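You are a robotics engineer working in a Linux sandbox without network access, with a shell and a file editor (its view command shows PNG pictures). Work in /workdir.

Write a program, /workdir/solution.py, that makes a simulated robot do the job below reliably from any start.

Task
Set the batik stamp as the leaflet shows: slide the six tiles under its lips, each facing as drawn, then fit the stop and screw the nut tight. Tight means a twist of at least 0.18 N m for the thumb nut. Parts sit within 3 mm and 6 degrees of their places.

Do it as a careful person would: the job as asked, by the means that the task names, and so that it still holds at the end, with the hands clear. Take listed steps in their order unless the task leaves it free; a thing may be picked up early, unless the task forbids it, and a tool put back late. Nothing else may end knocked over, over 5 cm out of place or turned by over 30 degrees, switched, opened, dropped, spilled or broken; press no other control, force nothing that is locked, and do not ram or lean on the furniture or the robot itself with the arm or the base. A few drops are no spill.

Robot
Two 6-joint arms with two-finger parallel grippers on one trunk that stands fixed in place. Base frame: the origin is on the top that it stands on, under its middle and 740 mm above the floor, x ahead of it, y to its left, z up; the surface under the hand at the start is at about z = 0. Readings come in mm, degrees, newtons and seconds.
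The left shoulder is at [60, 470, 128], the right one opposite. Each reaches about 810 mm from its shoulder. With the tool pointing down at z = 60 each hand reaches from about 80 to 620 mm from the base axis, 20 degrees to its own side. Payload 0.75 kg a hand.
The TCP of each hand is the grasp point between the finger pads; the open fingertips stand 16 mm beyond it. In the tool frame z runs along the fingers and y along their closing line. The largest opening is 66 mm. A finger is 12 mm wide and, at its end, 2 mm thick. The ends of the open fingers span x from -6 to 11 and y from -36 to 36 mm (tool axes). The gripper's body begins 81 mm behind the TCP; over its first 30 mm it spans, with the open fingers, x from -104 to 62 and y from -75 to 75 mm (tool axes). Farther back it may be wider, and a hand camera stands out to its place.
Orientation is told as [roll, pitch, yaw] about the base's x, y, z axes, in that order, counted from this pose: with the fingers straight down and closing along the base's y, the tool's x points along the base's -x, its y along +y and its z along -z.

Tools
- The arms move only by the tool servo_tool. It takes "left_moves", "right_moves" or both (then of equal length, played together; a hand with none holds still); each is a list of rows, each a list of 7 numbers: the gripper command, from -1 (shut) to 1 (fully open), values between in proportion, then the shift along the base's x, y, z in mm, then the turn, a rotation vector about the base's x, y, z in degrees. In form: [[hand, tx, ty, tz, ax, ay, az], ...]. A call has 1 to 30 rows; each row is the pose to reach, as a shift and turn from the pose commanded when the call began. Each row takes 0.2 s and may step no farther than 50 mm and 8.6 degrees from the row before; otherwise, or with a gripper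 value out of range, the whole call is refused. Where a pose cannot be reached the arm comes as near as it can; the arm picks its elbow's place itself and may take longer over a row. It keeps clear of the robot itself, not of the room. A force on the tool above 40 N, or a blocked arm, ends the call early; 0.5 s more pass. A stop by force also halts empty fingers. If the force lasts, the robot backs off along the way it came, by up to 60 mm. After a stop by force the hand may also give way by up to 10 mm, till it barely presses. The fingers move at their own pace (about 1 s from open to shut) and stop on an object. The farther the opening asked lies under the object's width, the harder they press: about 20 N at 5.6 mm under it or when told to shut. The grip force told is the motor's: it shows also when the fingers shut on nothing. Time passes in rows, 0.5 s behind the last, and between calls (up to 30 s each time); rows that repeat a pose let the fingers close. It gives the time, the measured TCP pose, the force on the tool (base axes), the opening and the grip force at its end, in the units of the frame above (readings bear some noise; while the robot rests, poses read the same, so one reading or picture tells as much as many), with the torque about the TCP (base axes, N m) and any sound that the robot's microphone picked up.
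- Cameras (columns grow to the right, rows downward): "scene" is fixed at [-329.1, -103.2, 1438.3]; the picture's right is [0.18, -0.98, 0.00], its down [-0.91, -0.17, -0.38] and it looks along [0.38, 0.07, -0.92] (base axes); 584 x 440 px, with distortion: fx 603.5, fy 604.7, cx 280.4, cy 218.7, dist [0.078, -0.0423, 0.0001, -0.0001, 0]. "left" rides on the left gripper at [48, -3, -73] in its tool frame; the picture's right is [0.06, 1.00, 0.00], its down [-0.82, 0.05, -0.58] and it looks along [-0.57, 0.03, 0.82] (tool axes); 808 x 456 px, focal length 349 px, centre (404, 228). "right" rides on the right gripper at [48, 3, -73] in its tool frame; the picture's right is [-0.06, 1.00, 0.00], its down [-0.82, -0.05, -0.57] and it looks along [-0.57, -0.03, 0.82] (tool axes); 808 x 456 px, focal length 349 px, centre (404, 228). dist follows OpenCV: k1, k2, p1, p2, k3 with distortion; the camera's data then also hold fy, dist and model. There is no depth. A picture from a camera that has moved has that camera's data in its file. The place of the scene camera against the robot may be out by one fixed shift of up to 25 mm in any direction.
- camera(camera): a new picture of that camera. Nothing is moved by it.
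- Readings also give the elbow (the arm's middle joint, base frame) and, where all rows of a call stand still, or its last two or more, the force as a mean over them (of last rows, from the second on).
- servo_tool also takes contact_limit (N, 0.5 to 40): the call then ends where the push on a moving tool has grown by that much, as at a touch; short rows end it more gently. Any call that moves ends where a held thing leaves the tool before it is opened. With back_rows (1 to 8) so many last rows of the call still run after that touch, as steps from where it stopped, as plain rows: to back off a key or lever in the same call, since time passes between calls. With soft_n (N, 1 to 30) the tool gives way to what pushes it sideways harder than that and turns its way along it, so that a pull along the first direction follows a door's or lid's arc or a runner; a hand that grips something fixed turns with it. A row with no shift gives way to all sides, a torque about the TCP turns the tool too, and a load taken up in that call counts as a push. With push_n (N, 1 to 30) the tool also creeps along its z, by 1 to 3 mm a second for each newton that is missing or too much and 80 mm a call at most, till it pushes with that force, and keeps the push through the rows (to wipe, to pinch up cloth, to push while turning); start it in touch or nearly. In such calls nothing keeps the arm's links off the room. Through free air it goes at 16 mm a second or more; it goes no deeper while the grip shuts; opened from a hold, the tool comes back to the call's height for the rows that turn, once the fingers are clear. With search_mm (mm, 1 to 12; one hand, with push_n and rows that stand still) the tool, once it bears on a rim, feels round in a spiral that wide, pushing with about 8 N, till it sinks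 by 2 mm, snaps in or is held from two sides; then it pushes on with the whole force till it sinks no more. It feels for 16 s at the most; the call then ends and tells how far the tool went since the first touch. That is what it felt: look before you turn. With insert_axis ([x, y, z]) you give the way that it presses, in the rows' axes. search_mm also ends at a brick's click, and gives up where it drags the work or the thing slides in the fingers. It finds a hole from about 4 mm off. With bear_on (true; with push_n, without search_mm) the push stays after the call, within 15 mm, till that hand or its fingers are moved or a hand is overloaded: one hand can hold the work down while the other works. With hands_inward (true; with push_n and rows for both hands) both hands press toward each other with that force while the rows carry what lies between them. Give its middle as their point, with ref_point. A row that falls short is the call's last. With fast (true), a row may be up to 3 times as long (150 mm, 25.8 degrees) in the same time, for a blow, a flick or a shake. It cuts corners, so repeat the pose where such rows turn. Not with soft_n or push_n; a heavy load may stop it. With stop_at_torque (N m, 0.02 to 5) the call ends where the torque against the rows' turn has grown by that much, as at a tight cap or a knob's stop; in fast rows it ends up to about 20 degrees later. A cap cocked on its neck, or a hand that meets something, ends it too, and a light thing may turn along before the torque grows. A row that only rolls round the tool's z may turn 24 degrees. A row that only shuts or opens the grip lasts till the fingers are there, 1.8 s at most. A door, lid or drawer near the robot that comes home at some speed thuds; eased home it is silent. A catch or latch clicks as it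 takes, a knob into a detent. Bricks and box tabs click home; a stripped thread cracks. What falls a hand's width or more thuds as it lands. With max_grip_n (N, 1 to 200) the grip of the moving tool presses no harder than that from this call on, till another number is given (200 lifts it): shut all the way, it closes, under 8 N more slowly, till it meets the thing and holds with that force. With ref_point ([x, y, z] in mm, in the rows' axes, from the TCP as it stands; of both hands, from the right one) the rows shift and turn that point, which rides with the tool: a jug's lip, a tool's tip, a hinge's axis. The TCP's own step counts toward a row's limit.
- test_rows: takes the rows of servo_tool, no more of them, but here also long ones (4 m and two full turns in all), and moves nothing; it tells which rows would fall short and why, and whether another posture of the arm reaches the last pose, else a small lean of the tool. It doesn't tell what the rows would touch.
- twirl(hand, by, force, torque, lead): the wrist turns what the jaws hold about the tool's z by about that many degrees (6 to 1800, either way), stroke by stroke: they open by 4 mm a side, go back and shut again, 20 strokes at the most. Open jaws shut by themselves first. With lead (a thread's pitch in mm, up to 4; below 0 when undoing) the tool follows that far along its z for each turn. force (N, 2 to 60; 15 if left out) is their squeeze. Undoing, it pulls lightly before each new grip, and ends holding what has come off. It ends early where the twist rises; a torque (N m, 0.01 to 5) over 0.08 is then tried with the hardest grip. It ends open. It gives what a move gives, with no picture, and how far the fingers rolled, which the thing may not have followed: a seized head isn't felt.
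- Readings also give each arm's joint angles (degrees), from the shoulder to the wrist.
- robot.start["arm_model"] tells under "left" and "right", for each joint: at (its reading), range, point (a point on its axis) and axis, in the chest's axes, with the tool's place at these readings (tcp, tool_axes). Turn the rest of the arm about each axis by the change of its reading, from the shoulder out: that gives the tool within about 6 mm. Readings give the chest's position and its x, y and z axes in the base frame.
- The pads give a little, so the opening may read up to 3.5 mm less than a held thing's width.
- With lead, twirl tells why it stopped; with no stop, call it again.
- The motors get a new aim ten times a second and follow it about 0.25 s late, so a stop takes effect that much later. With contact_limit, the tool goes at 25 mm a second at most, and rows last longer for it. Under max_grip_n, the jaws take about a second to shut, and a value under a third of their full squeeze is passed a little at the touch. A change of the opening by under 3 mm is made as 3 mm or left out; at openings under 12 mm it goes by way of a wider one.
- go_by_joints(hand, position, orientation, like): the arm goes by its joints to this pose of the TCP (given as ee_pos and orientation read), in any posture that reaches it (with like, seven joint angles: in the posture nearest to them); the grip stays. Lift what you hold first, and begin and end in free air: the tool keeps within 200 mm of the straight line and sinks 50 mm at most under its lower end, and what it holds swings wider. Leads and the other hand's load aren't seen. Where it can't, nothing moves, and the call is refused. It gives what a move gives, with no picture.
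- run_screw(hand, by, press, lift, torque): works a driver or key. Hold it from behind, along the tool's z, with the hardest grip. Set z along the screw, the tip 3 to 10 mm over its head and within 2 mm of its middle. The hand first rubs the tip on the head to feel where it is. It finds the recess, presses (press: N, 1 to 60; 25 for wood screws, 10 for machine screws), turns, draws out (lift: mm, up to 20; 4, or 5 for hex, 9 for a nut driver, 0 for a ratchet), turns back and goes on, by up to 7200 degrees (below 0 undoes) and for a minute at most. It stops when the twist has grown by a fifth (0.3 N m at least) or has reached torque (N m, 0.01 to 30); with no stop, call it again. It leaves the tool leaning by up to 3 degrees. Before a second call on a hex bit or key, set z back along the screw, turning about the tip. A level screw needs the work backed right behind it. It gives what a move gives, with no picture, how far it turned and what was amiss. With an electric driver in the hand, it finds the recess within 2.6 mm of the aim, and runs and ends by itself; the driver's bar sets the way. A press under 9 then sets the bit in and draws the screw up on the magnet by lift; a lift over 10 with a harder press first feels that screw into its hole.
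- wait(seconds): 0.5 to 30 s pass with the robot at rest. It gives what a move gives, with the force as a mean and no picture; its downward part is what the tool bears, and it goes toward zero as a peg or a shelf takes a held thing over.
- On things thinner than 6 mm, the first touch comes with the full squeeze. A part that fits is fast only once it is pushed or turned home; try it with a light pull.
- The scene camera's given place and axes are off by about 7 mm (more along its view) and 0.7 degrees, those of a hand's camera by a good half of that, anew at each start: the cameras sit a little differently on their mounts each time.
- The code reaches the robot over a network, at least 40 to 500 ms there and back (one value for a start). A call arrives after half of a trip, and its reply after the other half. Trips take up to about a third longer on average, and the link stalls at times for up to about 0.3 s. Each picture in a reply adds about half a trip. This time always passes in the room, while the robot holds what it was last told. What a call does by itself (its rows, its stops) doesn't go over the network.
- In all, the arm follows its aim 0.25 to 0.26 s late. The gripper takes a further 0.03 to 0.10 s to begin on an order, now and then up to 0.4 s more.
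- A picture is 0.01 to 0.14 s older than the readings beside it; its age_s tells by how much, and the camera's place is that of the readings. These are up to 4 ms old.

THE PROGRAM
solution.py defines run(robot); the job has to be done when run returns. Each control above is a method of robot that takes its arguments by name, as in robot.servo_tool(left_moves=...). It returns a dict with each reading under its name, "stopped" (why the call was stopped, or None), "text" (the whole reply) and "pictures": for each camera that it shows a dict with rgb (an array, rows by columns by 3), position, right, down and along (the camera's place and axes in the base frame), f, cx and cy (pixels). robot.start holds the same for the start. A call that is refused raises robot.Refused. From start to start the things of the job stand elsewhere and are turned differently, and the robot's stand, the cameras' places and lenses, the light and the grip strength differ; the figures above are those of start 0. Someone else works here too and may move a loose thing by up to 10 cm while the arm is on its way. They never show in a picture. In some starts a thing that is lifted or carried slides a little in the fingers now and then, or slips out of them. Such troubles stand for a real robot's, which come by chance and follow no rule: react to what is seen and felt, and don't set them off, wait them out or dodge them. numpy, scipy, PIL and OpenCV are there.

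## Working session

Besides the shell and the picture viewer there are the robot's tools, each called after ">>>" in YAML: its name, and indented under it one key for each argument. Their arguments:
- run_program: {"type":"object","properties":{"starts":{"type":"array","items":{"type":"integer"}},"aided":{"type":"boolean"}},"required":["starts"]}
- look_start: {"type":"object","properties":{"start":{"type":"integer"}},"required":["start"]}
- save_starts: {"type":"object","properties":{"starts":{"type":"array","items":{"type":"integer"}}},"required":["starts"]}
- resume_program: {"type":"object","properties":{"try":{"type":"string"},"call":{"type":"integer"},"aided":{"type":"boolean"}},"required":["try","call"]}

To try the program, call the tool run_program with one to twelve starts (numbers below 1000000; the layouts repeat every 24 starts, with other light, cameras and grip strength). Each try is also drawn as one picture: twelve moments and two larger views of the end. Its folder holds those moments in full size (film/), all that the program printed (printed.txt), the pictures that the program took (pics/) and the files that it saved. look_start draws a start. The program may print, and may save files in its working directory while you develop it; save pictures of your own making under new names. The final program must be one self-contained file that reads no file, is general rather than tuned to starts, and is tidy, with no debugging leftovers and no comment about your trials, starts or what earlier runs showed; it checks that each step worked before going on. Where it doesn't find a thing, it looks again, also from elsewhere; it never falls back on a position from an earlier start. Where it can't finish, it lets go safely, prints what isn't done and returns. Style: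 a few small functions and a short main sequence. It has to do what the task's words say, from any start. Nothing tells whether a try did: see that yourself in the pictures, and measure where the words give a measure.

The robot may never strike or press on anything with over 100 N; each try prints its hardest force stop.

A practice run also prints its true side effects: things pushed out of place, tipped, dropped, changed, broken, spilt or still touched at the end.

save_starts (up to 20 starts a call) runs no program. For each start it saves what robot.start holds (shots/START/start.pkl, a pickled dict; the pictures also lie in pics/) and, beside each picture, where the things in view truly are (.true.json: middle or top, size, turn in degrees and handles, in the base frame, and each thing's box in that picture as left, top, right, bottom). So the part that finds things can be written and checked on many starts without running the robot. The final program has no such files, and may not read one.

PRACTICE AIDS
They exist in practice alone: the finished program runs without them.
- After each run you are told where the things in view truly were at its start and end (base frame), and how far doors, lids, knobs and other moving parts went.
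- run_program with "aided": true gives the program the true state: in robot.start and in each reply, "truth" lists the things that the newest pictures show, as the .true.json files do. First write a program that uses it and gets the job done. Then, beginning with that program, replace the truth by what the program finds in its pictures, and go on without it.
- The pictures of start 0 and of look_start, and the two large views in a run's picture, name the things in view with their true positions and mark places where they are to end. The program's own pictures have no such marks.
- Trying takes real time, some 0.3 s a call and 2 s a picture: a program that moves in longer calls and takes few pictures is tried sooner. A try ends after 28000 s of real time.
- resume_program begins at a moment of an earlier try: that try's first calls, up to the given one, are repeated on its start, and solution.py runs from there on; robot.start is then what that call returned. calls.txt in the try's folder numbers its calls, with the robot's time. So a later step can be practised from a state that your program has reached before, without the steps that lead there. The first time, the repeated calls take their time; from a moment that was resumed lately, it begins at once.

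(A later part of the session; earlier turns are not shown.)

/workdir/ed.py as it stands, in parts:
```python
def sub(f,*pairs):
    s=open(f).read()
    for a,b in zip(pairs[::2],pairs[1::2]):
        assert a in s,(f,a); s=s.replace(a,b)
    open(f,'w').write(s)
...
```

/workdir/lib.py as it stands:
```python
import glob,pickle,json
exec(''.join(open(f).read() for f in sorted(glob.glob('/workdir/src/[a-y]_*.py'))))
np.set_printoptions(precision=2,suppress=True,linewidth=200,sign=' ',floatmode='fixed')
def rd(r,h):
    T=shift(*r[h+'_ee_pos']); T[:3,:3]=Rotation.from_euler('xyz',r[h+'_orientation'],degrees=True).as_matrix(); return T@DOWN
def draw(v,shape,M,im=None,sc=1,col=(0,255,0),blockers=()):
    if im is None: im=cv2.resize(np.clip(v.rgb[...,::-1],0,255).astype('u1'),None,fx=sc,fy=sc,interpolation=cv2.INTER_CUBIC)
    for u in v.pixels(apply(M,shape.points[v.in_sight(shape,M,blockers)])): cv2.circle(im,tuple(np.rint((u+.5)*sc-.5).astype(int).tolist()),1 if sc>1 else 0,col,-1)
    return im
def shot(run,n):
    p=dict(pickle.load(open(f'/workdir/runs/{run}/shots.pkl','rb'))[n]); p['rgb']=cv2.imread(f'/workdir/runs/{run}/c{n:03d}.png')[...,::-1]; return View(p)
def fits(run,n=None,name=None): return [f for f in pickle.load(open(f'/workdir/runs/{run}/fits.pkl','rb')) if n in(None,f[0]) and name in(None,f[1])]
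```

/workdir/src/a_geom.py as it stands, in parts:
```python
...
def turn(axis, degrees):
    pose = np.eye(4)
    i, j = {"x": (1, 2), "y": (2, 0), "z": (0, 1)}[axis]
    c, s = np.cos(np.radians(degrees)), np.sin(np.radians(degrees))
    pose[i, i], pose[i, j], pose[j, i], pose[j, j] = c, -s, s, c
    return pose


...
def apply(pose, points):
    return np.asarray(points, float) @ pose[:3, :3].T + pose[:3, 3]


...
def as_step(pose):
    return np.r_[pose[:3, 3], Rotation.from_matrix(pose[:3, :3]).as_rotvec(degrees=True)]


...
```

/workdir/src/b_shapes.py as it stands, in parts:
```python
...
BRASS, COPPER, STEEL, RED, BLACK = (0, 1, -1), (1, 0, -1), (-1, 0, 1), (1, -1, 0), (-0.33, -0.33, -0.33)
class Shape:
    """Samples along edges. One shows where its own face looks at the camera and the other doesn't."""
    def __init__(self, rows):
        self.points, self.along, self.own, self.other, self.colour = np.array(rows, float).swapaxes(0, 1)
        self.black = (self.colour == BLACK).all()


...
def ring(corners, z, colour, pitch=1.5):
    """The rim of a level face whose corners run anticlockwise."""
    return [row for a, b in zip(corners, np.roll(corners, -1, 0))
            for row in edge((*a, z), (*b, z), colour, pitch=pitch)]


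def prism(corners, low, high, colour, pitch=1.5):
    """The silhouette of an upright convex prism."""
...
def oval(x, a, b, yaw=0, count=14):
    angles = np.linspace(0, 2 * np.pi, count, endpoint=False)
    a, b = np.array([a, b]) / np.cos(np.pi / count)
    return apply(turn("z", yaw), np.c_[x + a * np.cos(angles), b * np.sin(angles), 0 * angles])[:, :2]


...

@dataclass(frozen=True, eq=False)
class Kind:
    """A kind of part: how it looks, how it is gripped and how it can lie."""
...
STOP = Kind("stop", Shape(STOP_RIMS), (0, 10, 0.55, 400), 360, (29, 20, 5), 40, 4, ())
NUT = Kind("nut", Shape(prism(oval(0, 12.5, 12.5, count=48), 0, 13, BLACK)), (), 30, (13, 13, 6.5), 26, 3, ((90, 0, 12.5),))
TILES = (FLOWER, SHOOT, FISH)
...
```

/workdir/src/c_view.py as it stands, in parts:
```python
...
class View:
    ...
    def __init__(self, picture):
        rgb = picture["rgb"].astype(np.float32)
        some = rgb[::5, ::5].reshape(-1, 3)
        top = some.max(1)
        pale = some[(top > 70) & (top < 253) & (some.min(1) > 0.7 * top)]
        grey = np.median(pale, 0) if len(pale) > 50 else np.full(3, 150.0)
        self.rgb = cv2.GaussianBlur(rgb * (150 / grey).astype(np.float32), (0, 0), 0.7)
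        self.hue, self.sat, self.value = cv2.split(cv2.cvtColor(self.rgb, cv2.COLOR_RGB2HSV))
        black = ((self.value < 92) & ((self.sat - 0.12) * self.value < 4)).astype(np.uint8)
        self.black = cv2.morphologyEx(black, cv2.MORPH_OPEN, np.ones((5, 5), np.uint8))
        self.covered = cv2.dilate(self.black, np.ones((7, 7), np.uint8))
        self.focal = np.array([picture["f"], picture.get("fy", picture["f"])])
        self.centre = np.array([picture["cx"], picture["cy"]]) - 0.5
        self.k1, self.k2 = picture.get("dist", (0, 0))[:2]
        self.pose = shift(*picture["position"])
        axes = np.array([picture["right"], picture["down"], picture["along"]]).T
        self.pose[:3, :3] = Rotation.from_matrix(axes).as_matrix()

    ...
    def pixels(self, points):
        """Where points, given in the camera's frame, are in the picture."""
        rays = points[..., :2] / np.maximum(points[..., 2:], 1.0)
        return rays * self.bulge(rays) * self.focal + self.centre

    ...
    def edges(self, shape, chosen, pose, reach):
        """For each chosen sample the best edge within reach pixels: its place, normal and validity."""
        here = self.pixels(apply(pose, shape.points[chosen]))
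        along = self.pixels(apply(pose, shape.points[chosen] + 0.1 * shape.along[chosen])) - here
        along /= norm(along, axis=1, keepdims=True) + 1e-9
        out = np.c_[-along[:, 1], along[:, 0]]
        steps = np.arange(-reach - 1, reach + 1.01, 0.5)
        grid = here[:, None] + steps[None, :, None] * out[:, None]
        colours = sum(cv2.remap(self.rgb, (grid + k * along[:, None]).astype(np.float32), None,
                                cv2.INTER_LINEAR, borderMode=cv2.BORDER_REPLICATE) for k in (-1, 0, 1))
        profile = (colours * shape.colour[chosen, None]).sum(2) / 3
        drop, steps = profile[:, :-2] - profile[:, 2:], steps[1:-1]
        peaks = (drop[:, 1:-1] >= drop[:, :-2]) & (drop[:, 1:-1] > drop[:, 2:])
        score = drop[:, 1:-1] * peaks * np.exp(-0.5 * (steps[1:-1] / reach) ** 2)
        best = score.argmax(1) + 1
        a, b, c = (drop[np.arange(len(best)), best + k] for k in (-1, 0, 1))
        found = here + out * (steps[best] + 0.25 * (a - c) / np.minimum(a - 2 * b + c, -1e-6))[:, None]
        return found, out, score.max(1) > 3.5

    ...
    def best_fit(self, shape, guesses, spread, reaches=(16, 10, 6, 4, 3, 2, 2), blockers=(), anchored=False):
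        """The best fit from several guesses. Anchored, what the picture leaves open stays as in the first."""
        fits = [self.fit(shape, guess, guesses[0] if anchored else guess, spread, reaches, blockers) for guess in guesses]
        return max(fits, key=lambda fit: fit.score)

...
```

```bash
cd /workdir && ls runs/015_start53 | head -20; awk '/CKPT 8/{f=1} f' runs/015_start53/trace.txt | cut -c1-220 | head -120; cat ov.py
```

```text
c004.png
c007.png
c008.png
c010.png
c013.png
c016.png
c018.png
c020.png
c022.png
c024.png
c027.png
c029.png
c031.png
c033.png
c035.png
c039.png
c041.png
c055.png
c060.png
c068.png
312   613  CKPT 8
312   613  screw_nut 
313   616    move 1 [ 14.38   4.97 -12.99  -0.98  14.88  14.42] short [-0.16  0.25 -0.01  0.05 -0.36  0.12] play [0.24 0.50 0.48 0.26 0.55 0.07]
314   616     fit nut <fit 54 0.84> [-4.3  2.1 -1.7  0.0  0.0 -4.2]
314   616    = measure <nut [  65.6 -160.6   -1.7] -4>
314   616   = find <nut [  65.6 -160.6   -1.7] -4>
314   616   = plan_for <right g[ -0.0   0.0  19.0   0.0 180.0   0.0] to [105.0   0.0  86.0   0.0   0.0 180.0] True 3>
315   621    move 1 [  0.13   9.19  12.90   0.11 -22.19  93.25] short [-0.28 -0.42  0.46  0.12 -0.64 -0.52] play [0.12 0.50 0.48 0.31 0.55 0.07]
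316   621     fit nut <fit 42 0.66> [ 0.9 -1.5  0.5 -0.0 -0.0 -3.2]
316   621     fit nut <fit 42 0.66> [ 1.0 -1.9  0.7 -2.0 -3.1 -0.6]
316   621    = measure <nut [  66.4 -162.2   -1.1] -7>
317   624     move 1 [-0.42  1.88  2.91  0.14 -5.45  2.49] short [-0.15  0.31 -0.36  0.11  0.04  0.14] play [0.18 0.62 0.48 0.36 0.55 0.07]
318   626     move 1 [ 0.00  0.00  0.00  0.00 -0.70  0.00] short [ 0.00  0.03  0.01  0.28  0.26 -0.57] play [0.18 0.62 0.48 0.36 0.44 0.07]
318   626    = settle True [-0.2  0.7 -0.8 -1.0 -0.2  0.1]
319   628    move 1 [-0.14  2.98  0.72  0.38 -2.73 -0.44] short [ 0.06  0.02  0.17 -0.03 -0.41  0.13] play [0.16 0.62 0.55 0.34 0.44 0.07]
319   628    = settle True [-0.3 -0.2 -0.8  0.2  0.0 -0.0]
320   629    = set_gap F[ 0.6  0.3 -0.4] gap 24.9
321   631    move 1 [ 0.00 -5.34 -3.21  0.03  8.55 -0.05] short [ 0.01 -0.20  0.31 -0.12  0.00  0.51] play [0.16 0.62 0.55 0.29 0.44 0.07]
321   631   = pick_up True
323   638   move 3 [ 0.00  1.04  2.39 -0.00 -3.42  0.00] short [ 0.11  0.36 -0.73 -0.49  1.28  0.30] play [0.16 0.76 0.55 0.29 0.44 0.07]
324   638    fit nut <fit 20 0.31> [ 0.6  0.1 -0.9  0.2  0.4 -0.0]
324   638   look_at_held RAISED Failed('the nut is not in the fingers as it was')
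324   638  recover 
327   643   move 1 [ 0.00 -2.24 -6.12 -0.02  8.36  0.08] short [ 0.02  0.36  0.27  0.08 -0.22 -0.02] play [0.16 0.76 0.55 0.26 0.44 0.07]
327   643   put_down  right [ -10.0 -180.0    0.0    0.0    0.0   90.0]
328   646    move 2 [ 0.00  4.33  4.52 -0.02 -8.85  0.03] short [ 0.06  0.04 -0.38  0.18 -0.24 -0.01] play [0.16 0.76 0.55 0.26 0.44 0.07]
329   648     move 1 [ 0.06  3.78  2.53  0.15 -6.89  0.04] short [-0.16 -0.20 -0.03  0.19 -0.17 -0.42] play [0.10 0.76 0.55 0.34 0.44 0.07]
330   650     move 1 [ 0.00  0.00  0.00  0.00 -0.71  0.00] short [0.10 0.04 0.03 0.00 0.56 0.14] play [0.10 0.76 0.55 0.34 0.22 0.07]
330   650    = settle True [ 2.3  0.3 -0.3  0.1 -0.9 -0.1]
331   652    let_go right
333   654     = set_gap F[ 0.1 -0.5 -2.3] gap 40.9
334   657     move 1 [ 0.00 -5.50 -3.28  0.00  8.78 -0.01] short [-0.01  0.45  0.22  0.10  0.08  0.08] play [0.10 0.76 0.55 0.34 0.22 0.07]
334   657  screw_nut 
335   659    move 1 [  0.07  -4.66  -5.76   0.13  11.80 -13.55] short [ 0.13 -0.18  0.05 -0.42  0.01  0.27] play [0.15 0.76 0.55 0.17 0.22 0.07]
336   659     fit nut <fit 39 0.61> [-0.8  1.1 -0.3  0.0  0.0 -2.0]
336   659     fit nut <fit 52 0.81> [-1.4  1.2  0.6  3.8  3.5  1.9]
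336   659     fit nut <fit 36 0.56> [ 10.0  -2.6   5.4 -89.5  15.8 -15.1]
336   659    = measure <nut [ -10.8 -178.9    0.6] 2 lean5>
336   659   = find <nut [ -10.8 -178.9    0.6] 2 lean5>
336   659   = plan_for <right g[  -0.0   -0.0   19.0 -127.3  127.3    0.0] to [105.0   0.0  86.0   0.0   0.0  90.0] True 3>
337   662    move 1 [ -1.83   2.27   9.13   3.22 -15.84   7.78] short [ 0.10 -0.38 -0.08  0.22  0.11 -0.04] play [0.11 0.76 0.55 0.17 0.22 0.07]
338   662     fit nut <fit 39 0.61> [ 0.4 -0.2 -0.1  0.0  0.1 -1.6]
338   662     fit nut <fit 48 0.75> [ 0.5 -0.3  2.7  7.9 -2.8  5.0]
338   662    = measure <nut [ -10.1 -179.4    3.2] 7 lean12>
339   665     move 1 [  3.19  -2.69   7.90  -4.78 -13.19   1.01] short [ 0.10  0.68 -0.01 -0.03 -0.14 -0.30] play [0.11 0.76 0.55 0.17 0.22 0.07]
340   666     move 1 [ 0.00  1.09  0.00 -0.83  0.00  0.00] short [ 0.06 -0.58  0.04 -0.41 -0.06  0.54] play [0.11 0.53 0.55 0.33 0.22 0.07]
341   668     move 1 [ 0.00  0.00 -0.42  0.00  0.00  0.00] short [ 0.01  0.06 -0.08 -0.13  0.22 -0.06] play [0.11 0.53 0.58 0.33 0.22 0.07]
341   668    = settle True [-0.4  1.0  0.3 -0.6  0.5 -0.7]
342   670    move 1 [ 0.29  2.57  1.75 -1.49 -4.66  2.33] short [ 0.04 -0.06 -0.26  0.26 -0.02 -0.15] play [0.12 0.53 0.48 0.23 0.22 0.07]
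343   672     move 1 [ 0.00  0.00 -0.31  0.00  0.00  0.00] short [-0.36 -0.07  0.21  0.70 -0.10 -1.03] play [0.12 0.53 0.39 0.23 0.22 0.07]
343   672    = settle True [-1.4 -0.0 -0.1  0.4 -0.1  0.1]
344   673    = set_gap F[-0.3  0.3  1.7] gap 24.6
345   676    move 1 [ 0.00 -6.25 -3.55  0.86  9.78 -1.09] short [ 0.12 -0.10 -0.08 -0.55 -0.04  0.59] play [0.12 0.53 0.39 0.06 0.22 0.07]
345   676   = pick_up True
346   679   move 3 [ 0.00  1.09  2.48 -0.01 -3.57  0.03] short [-0.05 -0.12 -0.11 -0.63  0.40  0.56] play [0.12 0.48 0.39 0.06 0.22 0.30]
347   679    fit nut <fit 20 0.31> [-0.2  0.4  0.3 -0.3  2.3 -0.0]
347   679   look_at_held RAISED Failed('the nut is not in the fingers as it was')
347   679  recover 
350   684   move 1 [ 0.00 -2.24 -6.10 -0.01  8.33  0.02] short [-0.14  0.20 -0.18 -0.04 -0.26 -0.34] play [0.12 0.48 0.39 0.06 0.22 0.16]
350   684   put_down  right [ -10.0 -180.0    0.0    0.0    0.0    0.0]
351   687    move 1 [ 28.80  10.65  11.85  -0.89 -22.21  28.82] short [0.16 0.27 0.04 0.04 0.06 0.19] play [0.12 0.48 0.39 0.06 0.22 0.16]
352   689     move 1 [ 0.16  3.94  3.00 -0.02 -6.56  0.30] short [ 0.02 -0.32  0.56  0.25 -0.33 -0.11] play [0.13 0.48 0.39 0.06 0.22 0.12]
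352   689    = settle True [ 0.8  0.4  1.2 -0.0 -0.2  0.0]
353   691    let_go right
355   694     = set_gap F[-0.1  2.7 -0.7] gap 41.2
356   696     move 1 [ 0.00 -5.47 -3.30  0.13  8.77 -0.21] short [-0.01 -0.41 -0.03  0.04  0.17 -0.10] play [0.13 0.48 0.39 0.08 0.22 0.16]
356   696  screw_nut 
357   698    move 1 [ -0.38  -5.43  -5.90   1.05  11.53 -14.36] short [ 0.10  0.01  0.00 -0.09 -0.13  0.29] play [0.09 0.48 0.39 0.06 0.22 0.16]
358   698     fit nut <fit 50 0.78> [-1.0  0.8 -0.5  0.0 -0.0 -0.0]
358   698    = measure <nut [  -9.5 -179.0   -0.5] -0>
358   698   = find <nut [  -9.5 -179.0   -0.5] -0>
358   698   = plan_for <right g[  -0.0   -0.0   19.0 -127.3  127.3    0.0] to [105.0   0.0  86.0   0.0   0.0  90.0] True 1>
359   701    move 1 [ -0.04   5.36   5.77  -0.07 -11.21  13.79] short [-0.07  0.32 -0.21  0.30  0.12 -0.30] play [0.12 0.48 0.39 0.06 0.22 0.16]
360   701     fit nut <fit 33 0.52> [ 0.6  0.3 -0.9  0.0  0.0 -3.2]
360   701     fit nut <fit 45 0.70> [ 0.5  0.4  2.2 11.3 -0.5 -0.0]
360   701    = measure <nut [  -9.0 -178.7    1.7] -0 lean11>
361   704     move 1 [  2.20  -4.30  10.46  -3.62 -16.83   4.23] short [ 0.14 -0.12  0.11 -0.34  0.08  0.36] play [0.12 0.48 0.39 0.06 0.22 0.16]
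362   706     move 1 [ 0.00  0.00  0.96 -1.16 -1.87  0.00] short [-0.10  0.00 -0.05  0.29  0.00 -0.47] play [0.12 0.48 0.37 0.06 0.22 0.16]
362   706    = settle True [ 0.8 -0.0 -0.7 -0.8 -1.0 -1.2]
363   708    move 1 [ 0.37  3.67  0.38 -1.46 -2.83  3.01] short [ 0.02  0.34 -0.19  0.07 -0.06 -0.03] play [0.12 0.48 0.30 0.06 0.22 0.16]
364   710     move 1 [ 0.00  0.00  0.34  0.00 -0.93  0.00] short [-0.06  0.03  0.09  0.20 -0.20 -0.22] play [0.12 0.48 0.33 0.06 0.30 0.16]
364   710    = settle True [-0.0 -0.1 -0.5 -0.1 -0.6 -0.0]
365   711    = set_gap F[ 0.4 -1.2  2.8] gap 24.4
366   713    move 1 [ 0.00 -6.27 -3.51  1.34  9.72 -1.69] short [-0.12 -0.11 -0.02 -0.20 -0.10  0.38] play [0.12 0.48 0.33 0.06 0.30 0.07]
366   713   = pick_up True
367   717   move 3 [ 0.00  1.06  2.44  0.00 -3.50 -0.02] short [-0.02 -0.06  0.17 -0.34  0.21  0.12] play [0.12 0.46 0.33 0.06 0.30 0.07]
368   717    fit nut <fit 18 0.28> [-0.2 -1.7 -0.6  0.2  1.4  0.0]
368   717   look_at_held RAISED Failed('the nut is not in the fingers as it was')
368   717  recover 
371   722   move 1 [ 0.00 -2.20 -6.14 -0.03  8.34  0.10] short [-0.05 -0.43 -0.21 -0.02 -0.12  0.05] play [0.12 0.46 0.33 0.07 0.30 0.09]
371   722   put_down  right [ -10.0 -180.0    0.0    0.0    0.0    0.0]
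372   725    move 1 [ 29.17   9.82  12.36  -0.74 -22.78  28.88] short [ 0.20  0.76 -0.30  0.36  0.14 -0.00] play [0.12 0.46 0.33 0.06 0.30 0.09]
373   727     move 1 [ 0.21  4.45  2.71  0.32 -6.56  0.07] short [-0.22 -0.45  0.14  0.16  0.02 -0.61] play [0.06 0.46 0.33 0.13 0.30 0.07]
373   727    = settle True [-0.1 -2.0 -1.3 -0.3 -0.2 -0.3]
374   729    let_go right
376   731     = set_gap F[ 0.1  1.1 -0.5] gap 41.2
377   733     move 1 [ 0.00 -5.49 -3.33 -0.03  8.82  0.04] short [ 0.10 -0.11 -0.05 -0.24 -0.18  0.57] play [0.06 0.46 0.33 0.22 0.30 0.30]
377   733  screw_nut 
378   736    move 1 [ -0.15  -4.70  -6.28  -0.45  11.73 -13.14] short [-0.09  0.36 -0.47 -0.23  0.38  0.57] play [0.10 0.46 0.33 0.31 0.30 0.30]
379   736     fit nut <fit 52 0.81> [-0.9  1.3 -0.8  0.0 -0.1  2.0]
379   736    = measure <nut [ -12.3 -179.9   -0.8] 2>
379   736   = find <nut [ -12.3 -179.9   -0.8] 2>
379   736   = plan_for <right g[  -0.0   -0.0   19.0 -127.3  127.3    0.0] to [105.0   0.0  86.0   0.0   0.0  90.0] True 1>
380   738    move 1 [  0.36   5.66   5.43  -0.26 -10.82  12.60] short [-0.24 -0.29  0.84  0.29 -0.26 -0.72] play [0.06 0.46 0.33 0.19 0.30 0.30]
381   738     fit nut <fit 29 0.45> [-0.0  0.1 -0.5  0.0 -0.0 -0.5]
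381   738     fit nut <fit 42 0.66> [-0.1  0.0  1.8  6.7 -1.0 -1.6]
381   738    = measure <nut [ -12.3 -179.9    1.0] 0 lean7>
382   741     move 1 [  1.47  -1.89   7.89  -2.60 -11.93   4.25] short [ 0.11 -0.11 -0.21 -0.23  0.26  0.15] play [0.10 0.50 0.33 0.19 0.30 0.30]
382   741    = settle True [ 2.1  0.5 -0.8 -0.7  0.1 -0.2]
383   743    move 1 [ 0.30  3.13  0.95 -1.41 -3.98  1.69] short [-0.04  0.03 -0.02  0.36 -0.02 -0.06] play [0.09 0.50 0.33 0.06 0.30 0.28]
383   743    = settle True [-0.1 -0.6 -0.1  0.2 -0.1 -0.3]
384   744    = set_gap F[-0.6  1.7  0.0] gap 24.4
385   746    move 1 [ 0.00 -5.86 -3.42  0.69  9.26 -0.97] short [ 0.06 -0.07 -0.19 -0.01 -0.42  0.10] play [0.09 0.50 0.33 0.06 0.30 0.24]
385   746   = pick_up True
386   750   move 3 [ 0.00  1.08  2.47 -0.00 -3.55  0.02] short [ 0.01  0.20  0.10 -0.31  0.27  0.57] play [0.09 0.58 0.33 0.06 0.30 0.24]
387   750    fit nut <fit 17 0.27> [ 0.6 -1.1  0.6  0.1 -2.2  0.1]
387   750   look_at_held RAISED Failed('the nut is not in the fingers as it was')
387   750  recover 
390   755   move 1 [ 0.00 -2.16 -6.17 -0.00  8.32  0.01] short [-0.03 -0.10 -0.12  0.03  0.10 -0.24] play [0.09 0.58 0.33 0.06 0.30 0.24]
390   755   put_down  right [ -10.0 -180.0    0.0    0.0    0.0    0.0]
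# ov.py RUN scale cols calls... : pictures with the last fits of each call drawn in
from lib import *
import sys
run,sc,cols=sys.argv[1],float(sys.argv[2]),int(sys.argv[3]); ims=[]
SH={'stamp':STAMP,'mouth':MOUTH,'fingers':FINGERS,**{k.name:k.shape for k in KINDS}}
for n in map(int,sys.argv[4:]):
    v=shot(run,n); im=np.clip(255*(np.clip(v.rgb[...,::-1],0,255)/255)**.85,0,255).astype('u1').copy()
    last={f[1]:f for f in fits(run,n)}
    for name,f in last.items():
        if name in SH: draw(v,SH[name],f[2],im,col=(0,255,0) if name in('stamp','mouth') else (255,255,0),blockers=f[3])
    im=im[:,130:680]; im=cv2.resize(im,None,fx=sc,fy=sc,interpolation=cv2.INTER_CUBIC); cv2.putText(im,str(n),(5,18),0,.6,(0,0,255),2); ims.append(im)
while len(ims)%cols: ims.append(0*ims[0])
cv2.imwrite('v/a.png',np.vstack([np.hstack(ims[k:k+cols]) for k in range(0,len(ims),cols)]))
```

```bash
cd /workdir && OMP_NUM_THREADS=1 python ov.py 015_start53 1.3 2 314 316 324 347; cat lib.py crop.py
```

```text
import glob,pickle,json
exec(''.join(open(f).read() for f in sorted(glob.glob('/workdir/src/[a-y]_*.py'))))
np.set_printoptions(precision=2,suppress=True,linewidth=200,sign=' ',floatmode='fixed')
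def rd(r,h):
    T=shift(*r[h+'_ee_pos']); T[:3,:3]=Rotation.from_euler('xyz',r[h+'_orientation'],degrees=True).as_matrix(); return T@DOWN
def draw(v,shape,M,im=None,sc=1,col=(0,255,0),blockers=()):
    if im is None: im=cv2.resize(np.clip(v.rgb[...,::-1],0,255).astype('u1'),None,fx=sc,fy=sc,interpolation=cv2.INTER_CUBIC)
    for u in v.pixels(apply(M,shape.points[v.in_sight(shape,M,blockers)])): cv2.circle(im,tuple(np.rint((u+.5)*sc-.5).astype(int).tolist()),1 if sc>1 else 0,col,-1)
    return im
def shot(run,n):
    p=dict(pickle.load(open(f'/workdir/runs/{run}/shots.pkl','rb'))[n]); p['rgb']=cv2.imread(f'/workdir/runs/{run}/c{n:03d}.png')[...,::-1]; return View(p)
def fits(run,n=None,name=None): return [f for f in pickle.load(open(f'/workdir/runs/{run}/fits.pkl','rb')) if n in(None,f[0]) and name in(None,f[1])]
import sys,cv2,numpy as np
# crop.py out cols scale  file:x0,y0,w,h ...
out,cols,sc=sys.argv[1],int(sys.argv[2]),float(sys.argv[3]); ims=[]
for a in sys.argv[4:]:
    f,b=a.split(':'); x,y,w,h=map(int,b.split(','))
    im=cv2.imread(f)[y:y+h,x:x+w]; im=cv2.resize(im,None,fx=sc,fy=sc,interpolation=cv2.INTER_CUBIC)
    im=(255*(im/255.)**0.8).astype('u1')
    for u in range((x+19)//20*20,x+w,20): X=int((u-x+.5)*sc); cv2.line(im,(X,0),(X,6),(0,0,255)); cv2.putText(im,str(u),(X-12,17),0,0.35,(0,0,255))
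    for v in range((y+19)//20*20,y+h,20): Y=int((v-y+.5)*sc); cv2.line(im,(0,Y),(6,Y),(0,0,255)); cv2.putText(im,str(v),(8,Y+4),0,0.35,(0,0,255))
    ims.append(im)
H=max(i.shape[0] for i in ims);W=max(i.shape[1] for i in ims)
ims=[np.pad(i,((0,H-i.shape[0]+4),(0,W-i.shape[1]+4),(0,0))) for i in ims]
while len(ims)%cols: ims.append(np.zeros_like(ims[0]))
cv2.imwrite(out,np.vstack([np.hstack(ims[k:k+cols]) for k in range(0,len(ims),cols)]))
```

View /workdir/v/a.png

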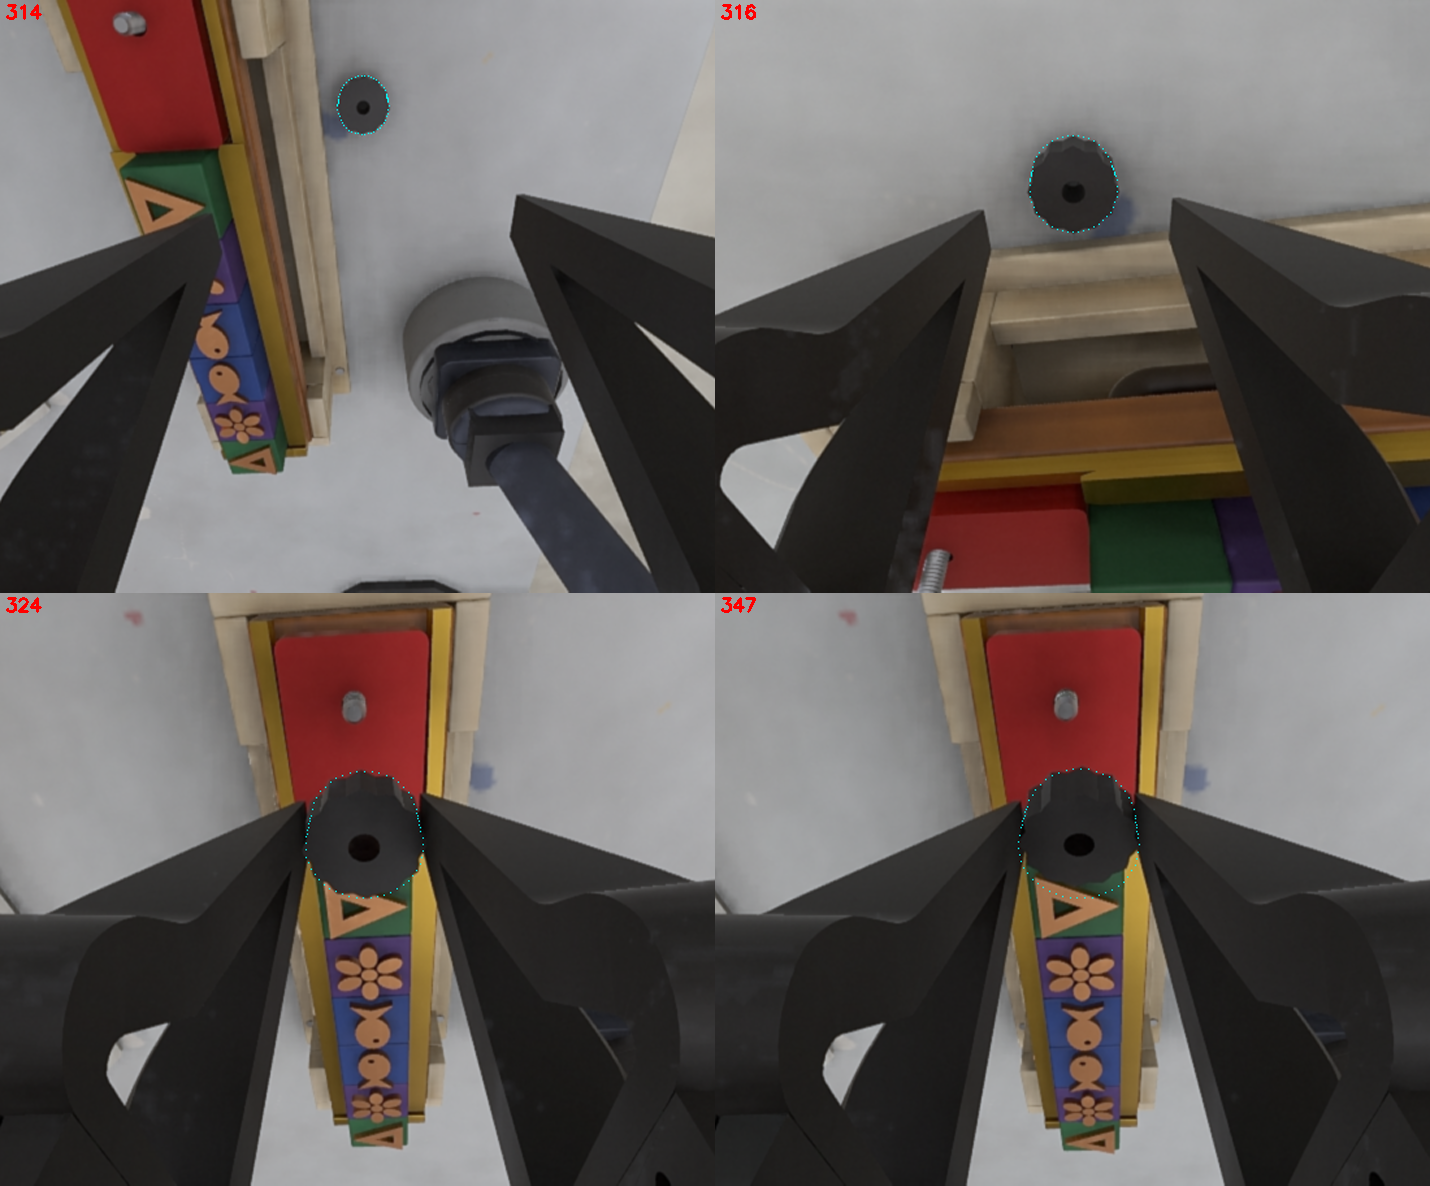

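```bash
cd /workdir && python - <<'E'
import cv2,numpy as np
ims=[]
for r,n,x,y in (('015_start53',324,350,120),('015_start53',347,350,120),('015_start53',316,350,90)):
    im=cv2.imread(f'runs/{r}/c{n:03d}.png')[y:y+125,x:x+120]
    im=cv2.resize(im,None,fx=4.5,fy=4.5,interpolation=cv2.INTER_CUBIC)
    ims.append(np.clip(im.astype(float)*2.6,0,255).astype('u1'))
cv2.imwrite('v/a.png',np.hstack(ims))
E
grep -n "fit nut" runs/015_start49/trace.txt | head -12;  grep -n "fit nut" runs/015_start58/trace.txt | head
```

```text
721:380   660     fit nut <fit 53 0.83> [ 0.3  0.3 -0.4 -0.0 -0.0 -2.1]
726:382   665     fit nut <fit 30 0.47> [-0.0 -1.0 -1.4 -0.0 -0.0 -4.4]
727:382   665     fit nut <fit 43 0.67> [ 0.2 -1.3 -0.1 -4.5 -7.1 -1.3]
738:390   680    fit nut <fit 12 0.19> [ 1.3 -1.7 -2.3 -0.0 -3.2  0.0]
752:402   699     fit nut <fit 50 0.78> [ 0.3  0.7 -1.5 -0.0 -0.0  4.4]
757:404   701     fit nut <fit 32 0.50> [-0.0 -0.0 -0.8  0.0 -0.0 -4.2]
758:404   701     fit nut <fit 48 0.75> [ 0.3  0.0  1.2  5.2 -8.4 -1.3]
771:413   717    fit nut <fit 16 0.25> [ 0.0  0.1 -1.1 -0.4 -2.2  0.0]
784:424   735     fit nut <fit 49 0.77> [ 0.5  1.0 -2.3  0.0  0.0 -3.3]
789:426   737     fit nut <fit 30 0.47> [-0.2  0.6 -0.2  0.0 -0.0  2.2]
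790:426   737     fit nut <fit 44 0.69> [ 0.0  1.0  0.5  5.8 -5.2  2.7]
801:433   749    fit nut <fit 17 0.27> [ 1.0  0.9 -2.4  0.1  0.4  0.0]
1103:657  1726     fit nut <fit 60 0.94> [-0.2  0.8 -0.4  0.0 -0.0  2.7]
1108:659  1730     fit nut <fit 25 0.39> [-0.5  0.5 -2.2  0.0 -0.0  0.5]
1109:659  1730     fit nut <fit 44 0.69> [-0.5  0.0  1.6  9.5 -6.1  2.4]
1113:661  1735     fit nut <fit 55 0.86> [-0.3  0.6 -0.4  0.0 -0.0  7.3]
1118:663  1740     fit nut <fit 32 0.50> [ 0.0 -0.0 -0.1  0.0 -0.0  5.7]
1119:663  1740     fit nut <fit 49 0.77> [-0.5  0.8  0.2  8.9  5.2 -2.8]
1123:665  1745     fit nut <fit 53 0.83> [-0.1  0.8 -1.3  0.0 -0.1 -0.4]
1128:667  1748     fit nut <fit 30 0.47> [-0.6  0.8 -1.8  0.0 -0.0 -1.4]
1129:667  1748     fit nut <fit 48 0.75> [-0.3  0.8  1.4 10.6 -5.1  2.3]
1133:669  1753     fit nut <fit 55 0.86> [-0.1  0.8 -1.6  0.0 -0.1 -1.1]
```

View /workdir/v/a.png

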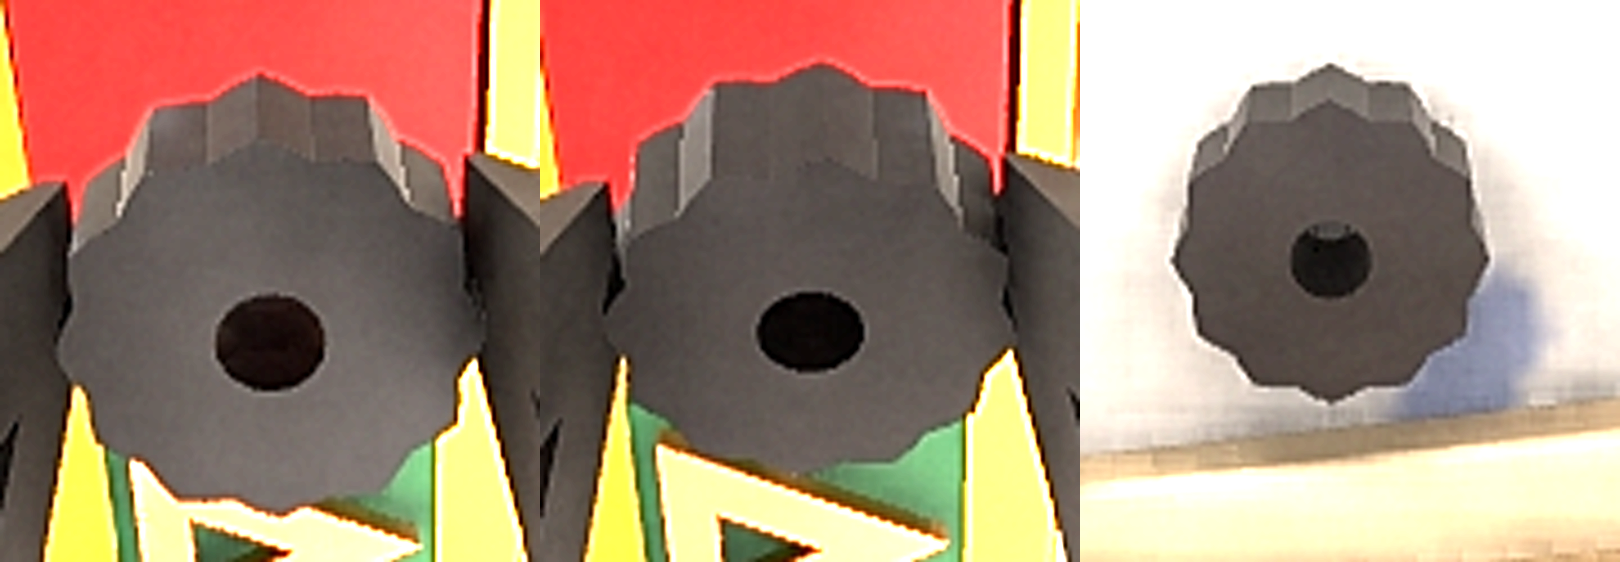

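```bash
cd /workdir && cat ed.py && python - <<'E'
from ed import *
sub('src/b_shapes.py',
"        self.black = (self.colour == BLACK).all()\n","        self.black = (self.colour == BLACK).all(1).any()\n",
"@dataclass(frozen=True, eq=False)\nclass Kind:",'''def nut_shape():
    """A twelve-pointed star of two hexagons, with a dark hole."""
    star = [row for yaw in (0, 30) for row in prism(oval(0, 11.26, 11.26, yaw, 6), 0, 13, BLACK, 1.2)]
    hole = ring(oval(0, 3.3, 3.3, count=20)[::-1], 13, np.negative(BLACK))
    return Shape([row for row in star if norm(row[0][:2]) > 11.7] + hole)


@dataclass(frozen=True, eq=False)
class Kind:''',
"Shape(prism(oval(0, 12.5, 12.5, count=48), 0, 13, BLACK))","nut_shape()")
sub('src/c_view.py',
"        colours = sum(cv2.remap(self.rgb, ","        image = cv2.merge([self.value] * 3) if shape.black else self.rgb\n        colours = sum(cv2.remap(image, ")
E
cat > t11.py <<'E'
from lib import *
import sys
ims=[]
for run,n in (('015_start53',314),('015_start53',316),('015_start53',324),('015_start53',347),('015_start49',382),('015_start49',390),('015_start49',413),('015_start58',659)):
    v=shot(run,n); f=fits(run,n,'nut')[0]
    gs=[f[2]@turn('z',a) for a in (0,8,15,23)]
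    fit=v.best_fit(NUT.shape,gs,(5,5,5,10,10,20))
    print(run,n,fit.matched,round(fit.share,2),as_step(inv(f[2])@fit.pose),np.sqrt(np.diag(inv(fit.info))))
    im=np.clip(v.rgb[...,::-1]*1.8,0,255).astype('u1'); im=cv2.resize(im,None,fx=3,fy=3,interpolation=cv2.INTER_CUBIC)
    draw(v,NUT.shape,fit.pose,im,3); c=(v.pixels(apply(fit.pose,(0,0,6)))*3).astype(int)
    ims.append(np.pad(im,((200,200),(200,200),(0,0)))[c[1]+10:c[1]+390,c[0]+10:c[0]+390])
cv2.imwrite('v/a.png',np.vstack([np.hstack(ims[:4]),np.hstack(ims[4:])]))
E
OMP_NUM_THREADS=1 python t11.py
```

```text
def sub(f,*pairs):
    s=open(f).read()
    for a,b in zip(pairs[::2],pairs[1::2]):
        assert a in s,(f,a); s=s.replace(a,b)
    open(f,'w').write(s)
def tail(f,start,new,end=None):
    s=open(f).read(); a=s.index(start); b=s.index(end,a) if end else len(s); open(f,'w').write(s[:a]+new+s[b:])
015_start53 314 108 1.0 [ 0.06 -0.24  2.09  1.33  0.02 -3.31] [ 0.17  0.27  1.71  1.53  1.08  0.97]
015_start53 316 104 0.96 [-0.01  0.10  0.79 -0.31 -2.88 29.37] [ 0.19  0.14  0.59  0.87  1.05  0.74]
015_start53 324 66 0.61 [-0.35 -0.11  1.17 -0.50 -3.94 -0.17] [ 0.23  0.16  0.46  0.89  0.96  0.94]
015_start53 347 49 0.45 [ 0.38 -0.13 -2.00 -2.61 -1.71 24.11] [ 0.17  0.25  0.57  1.09  0.98  0.96]
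015_start49 382 105 0.97 [ 0.17 -0.16 -0.07 -1.72 -1.25  8.62] [ 0.17  0.15  0.51  0.96  1.05  0.68]
015_start49 390 45 0.42 [-0.12 -0.05 -1.40  3.36  6.35  8.26] [ 0.32  0.27  0.51  1.03  1.17  1.18]
015_start49 413 41 0.38 [ 0.15  0.50  0.88 -0.64  1.81  4.63] [ 0.28  0.17  0.49  1.24  1.70  0.96]
015_start58 659 99 0.92 [-0.37 -0.37  1.98  3.64 -1.18 14.31] [ 0.18  0.19  0.63  1.18  1.13  0.73]
```

View /workdir/v/a.png

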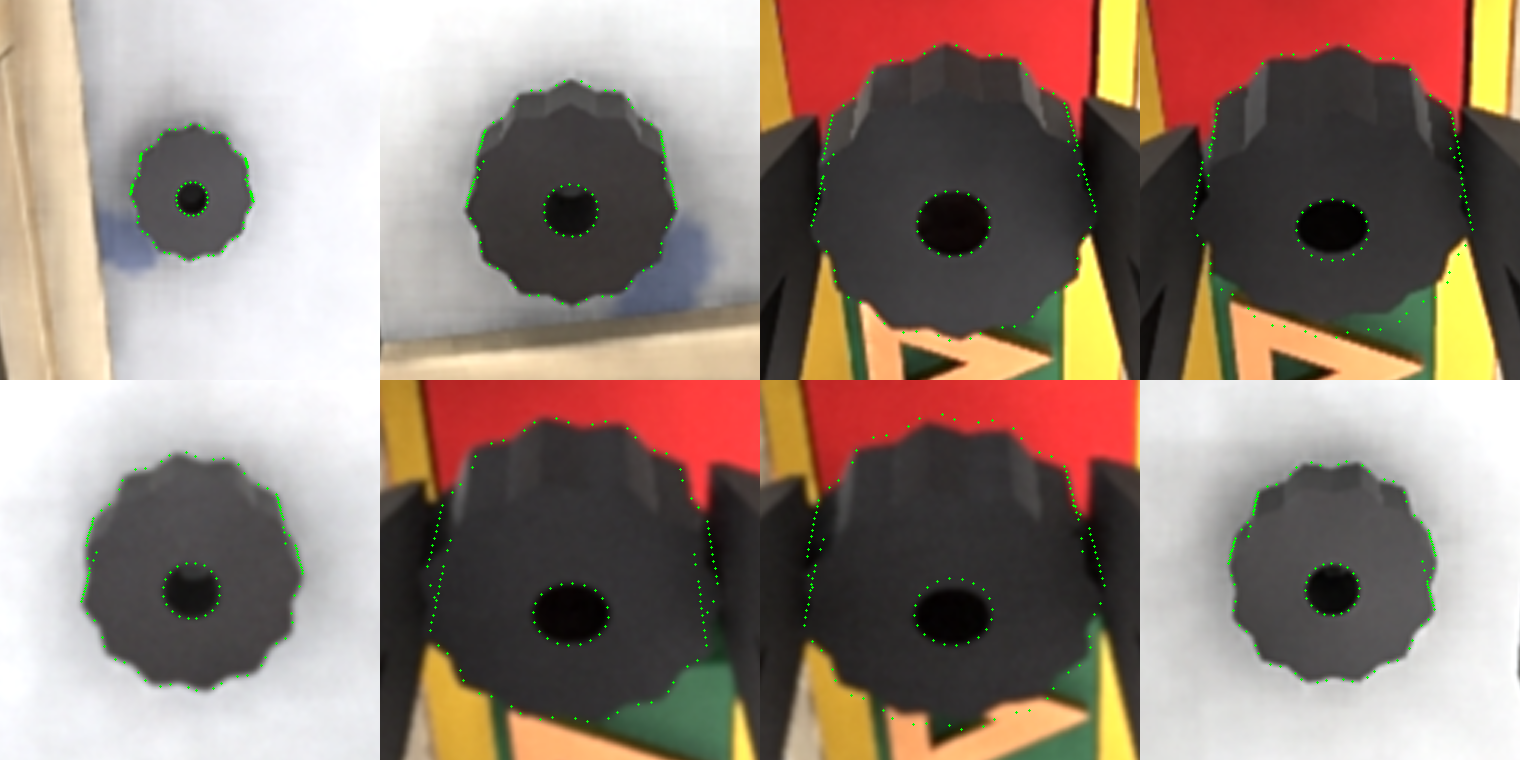

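```bash
cd /workdir && python - <<'E'
from ed import *
sub('src/b_shapes.py',"if norm(row[0][:2]) > 11.7] + hole)","if norm(row[0][:2]) > 11.7 and not row[1][2]] + hole)")
sub('src/c_view.py',
"        image = cv2.merge([self.value] * 3) if shape.black else self.rgb\n","        image = self.lively if shape.black else self.rgb\n",
"        self.focal = np.array","        self.lively = cv2.merge([np.minimum(self.value * (1 + 1.5 * self.sat), 135)] * 3)\n        self.focal = np.array")
E
OMP_NUM_THREADS=1 python t11.py
```

```text
015_start53 314 68 1.0 [ 0.01 -0.22  1.90  1.12  0.18 -3.39] [ 0.27  0.42  2.76  1.85  1.45  1.20]
015_start53 316 63 0.93 [ 0.08  0.01  0.57  0.07 -2.66  0.12] [ 0.26  0.23  0.88  1.23  1.15  0.98]
015_start53 324 49 0.72 [ 0.45 -0.23  0.28 -0.95 -5.11 -0.08] [ 0.24  0.21  0.68  1.08  1.07  1.06]
015_start53 347 46 0.68 [ 0.78  1.83 -6.93 -4.71 -2.76 -6.84] [ 0.25  0.40  0.56  1.10  1.35  1.20]
015_start49 382 64 0.94 [ 0.28 -0.30 -0.34 -2.00 -1.06  9.12] [ 0.22  0.23  0.79  1.21  1.13  0.95]
015_start49 390 42 0.62 [ 0.42 -0.60 -2.09  1.72  5.41  6.22] [ 0.33  0.29  0.59  1.26  1.38  1.31]
015_start49 413 36 0.53 [ 1.33  1.12 -2.93 -2.48  7.70 12.13] [ 0.48  0.24  0.57  1.14  1.33  1.83]
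015_start58 659 64 0.94 [-0.00 -0.05  0.66  2.05 -1.37 13.06] [ 0.27  0.24  0.89  1.19  1.24  1.03]
```

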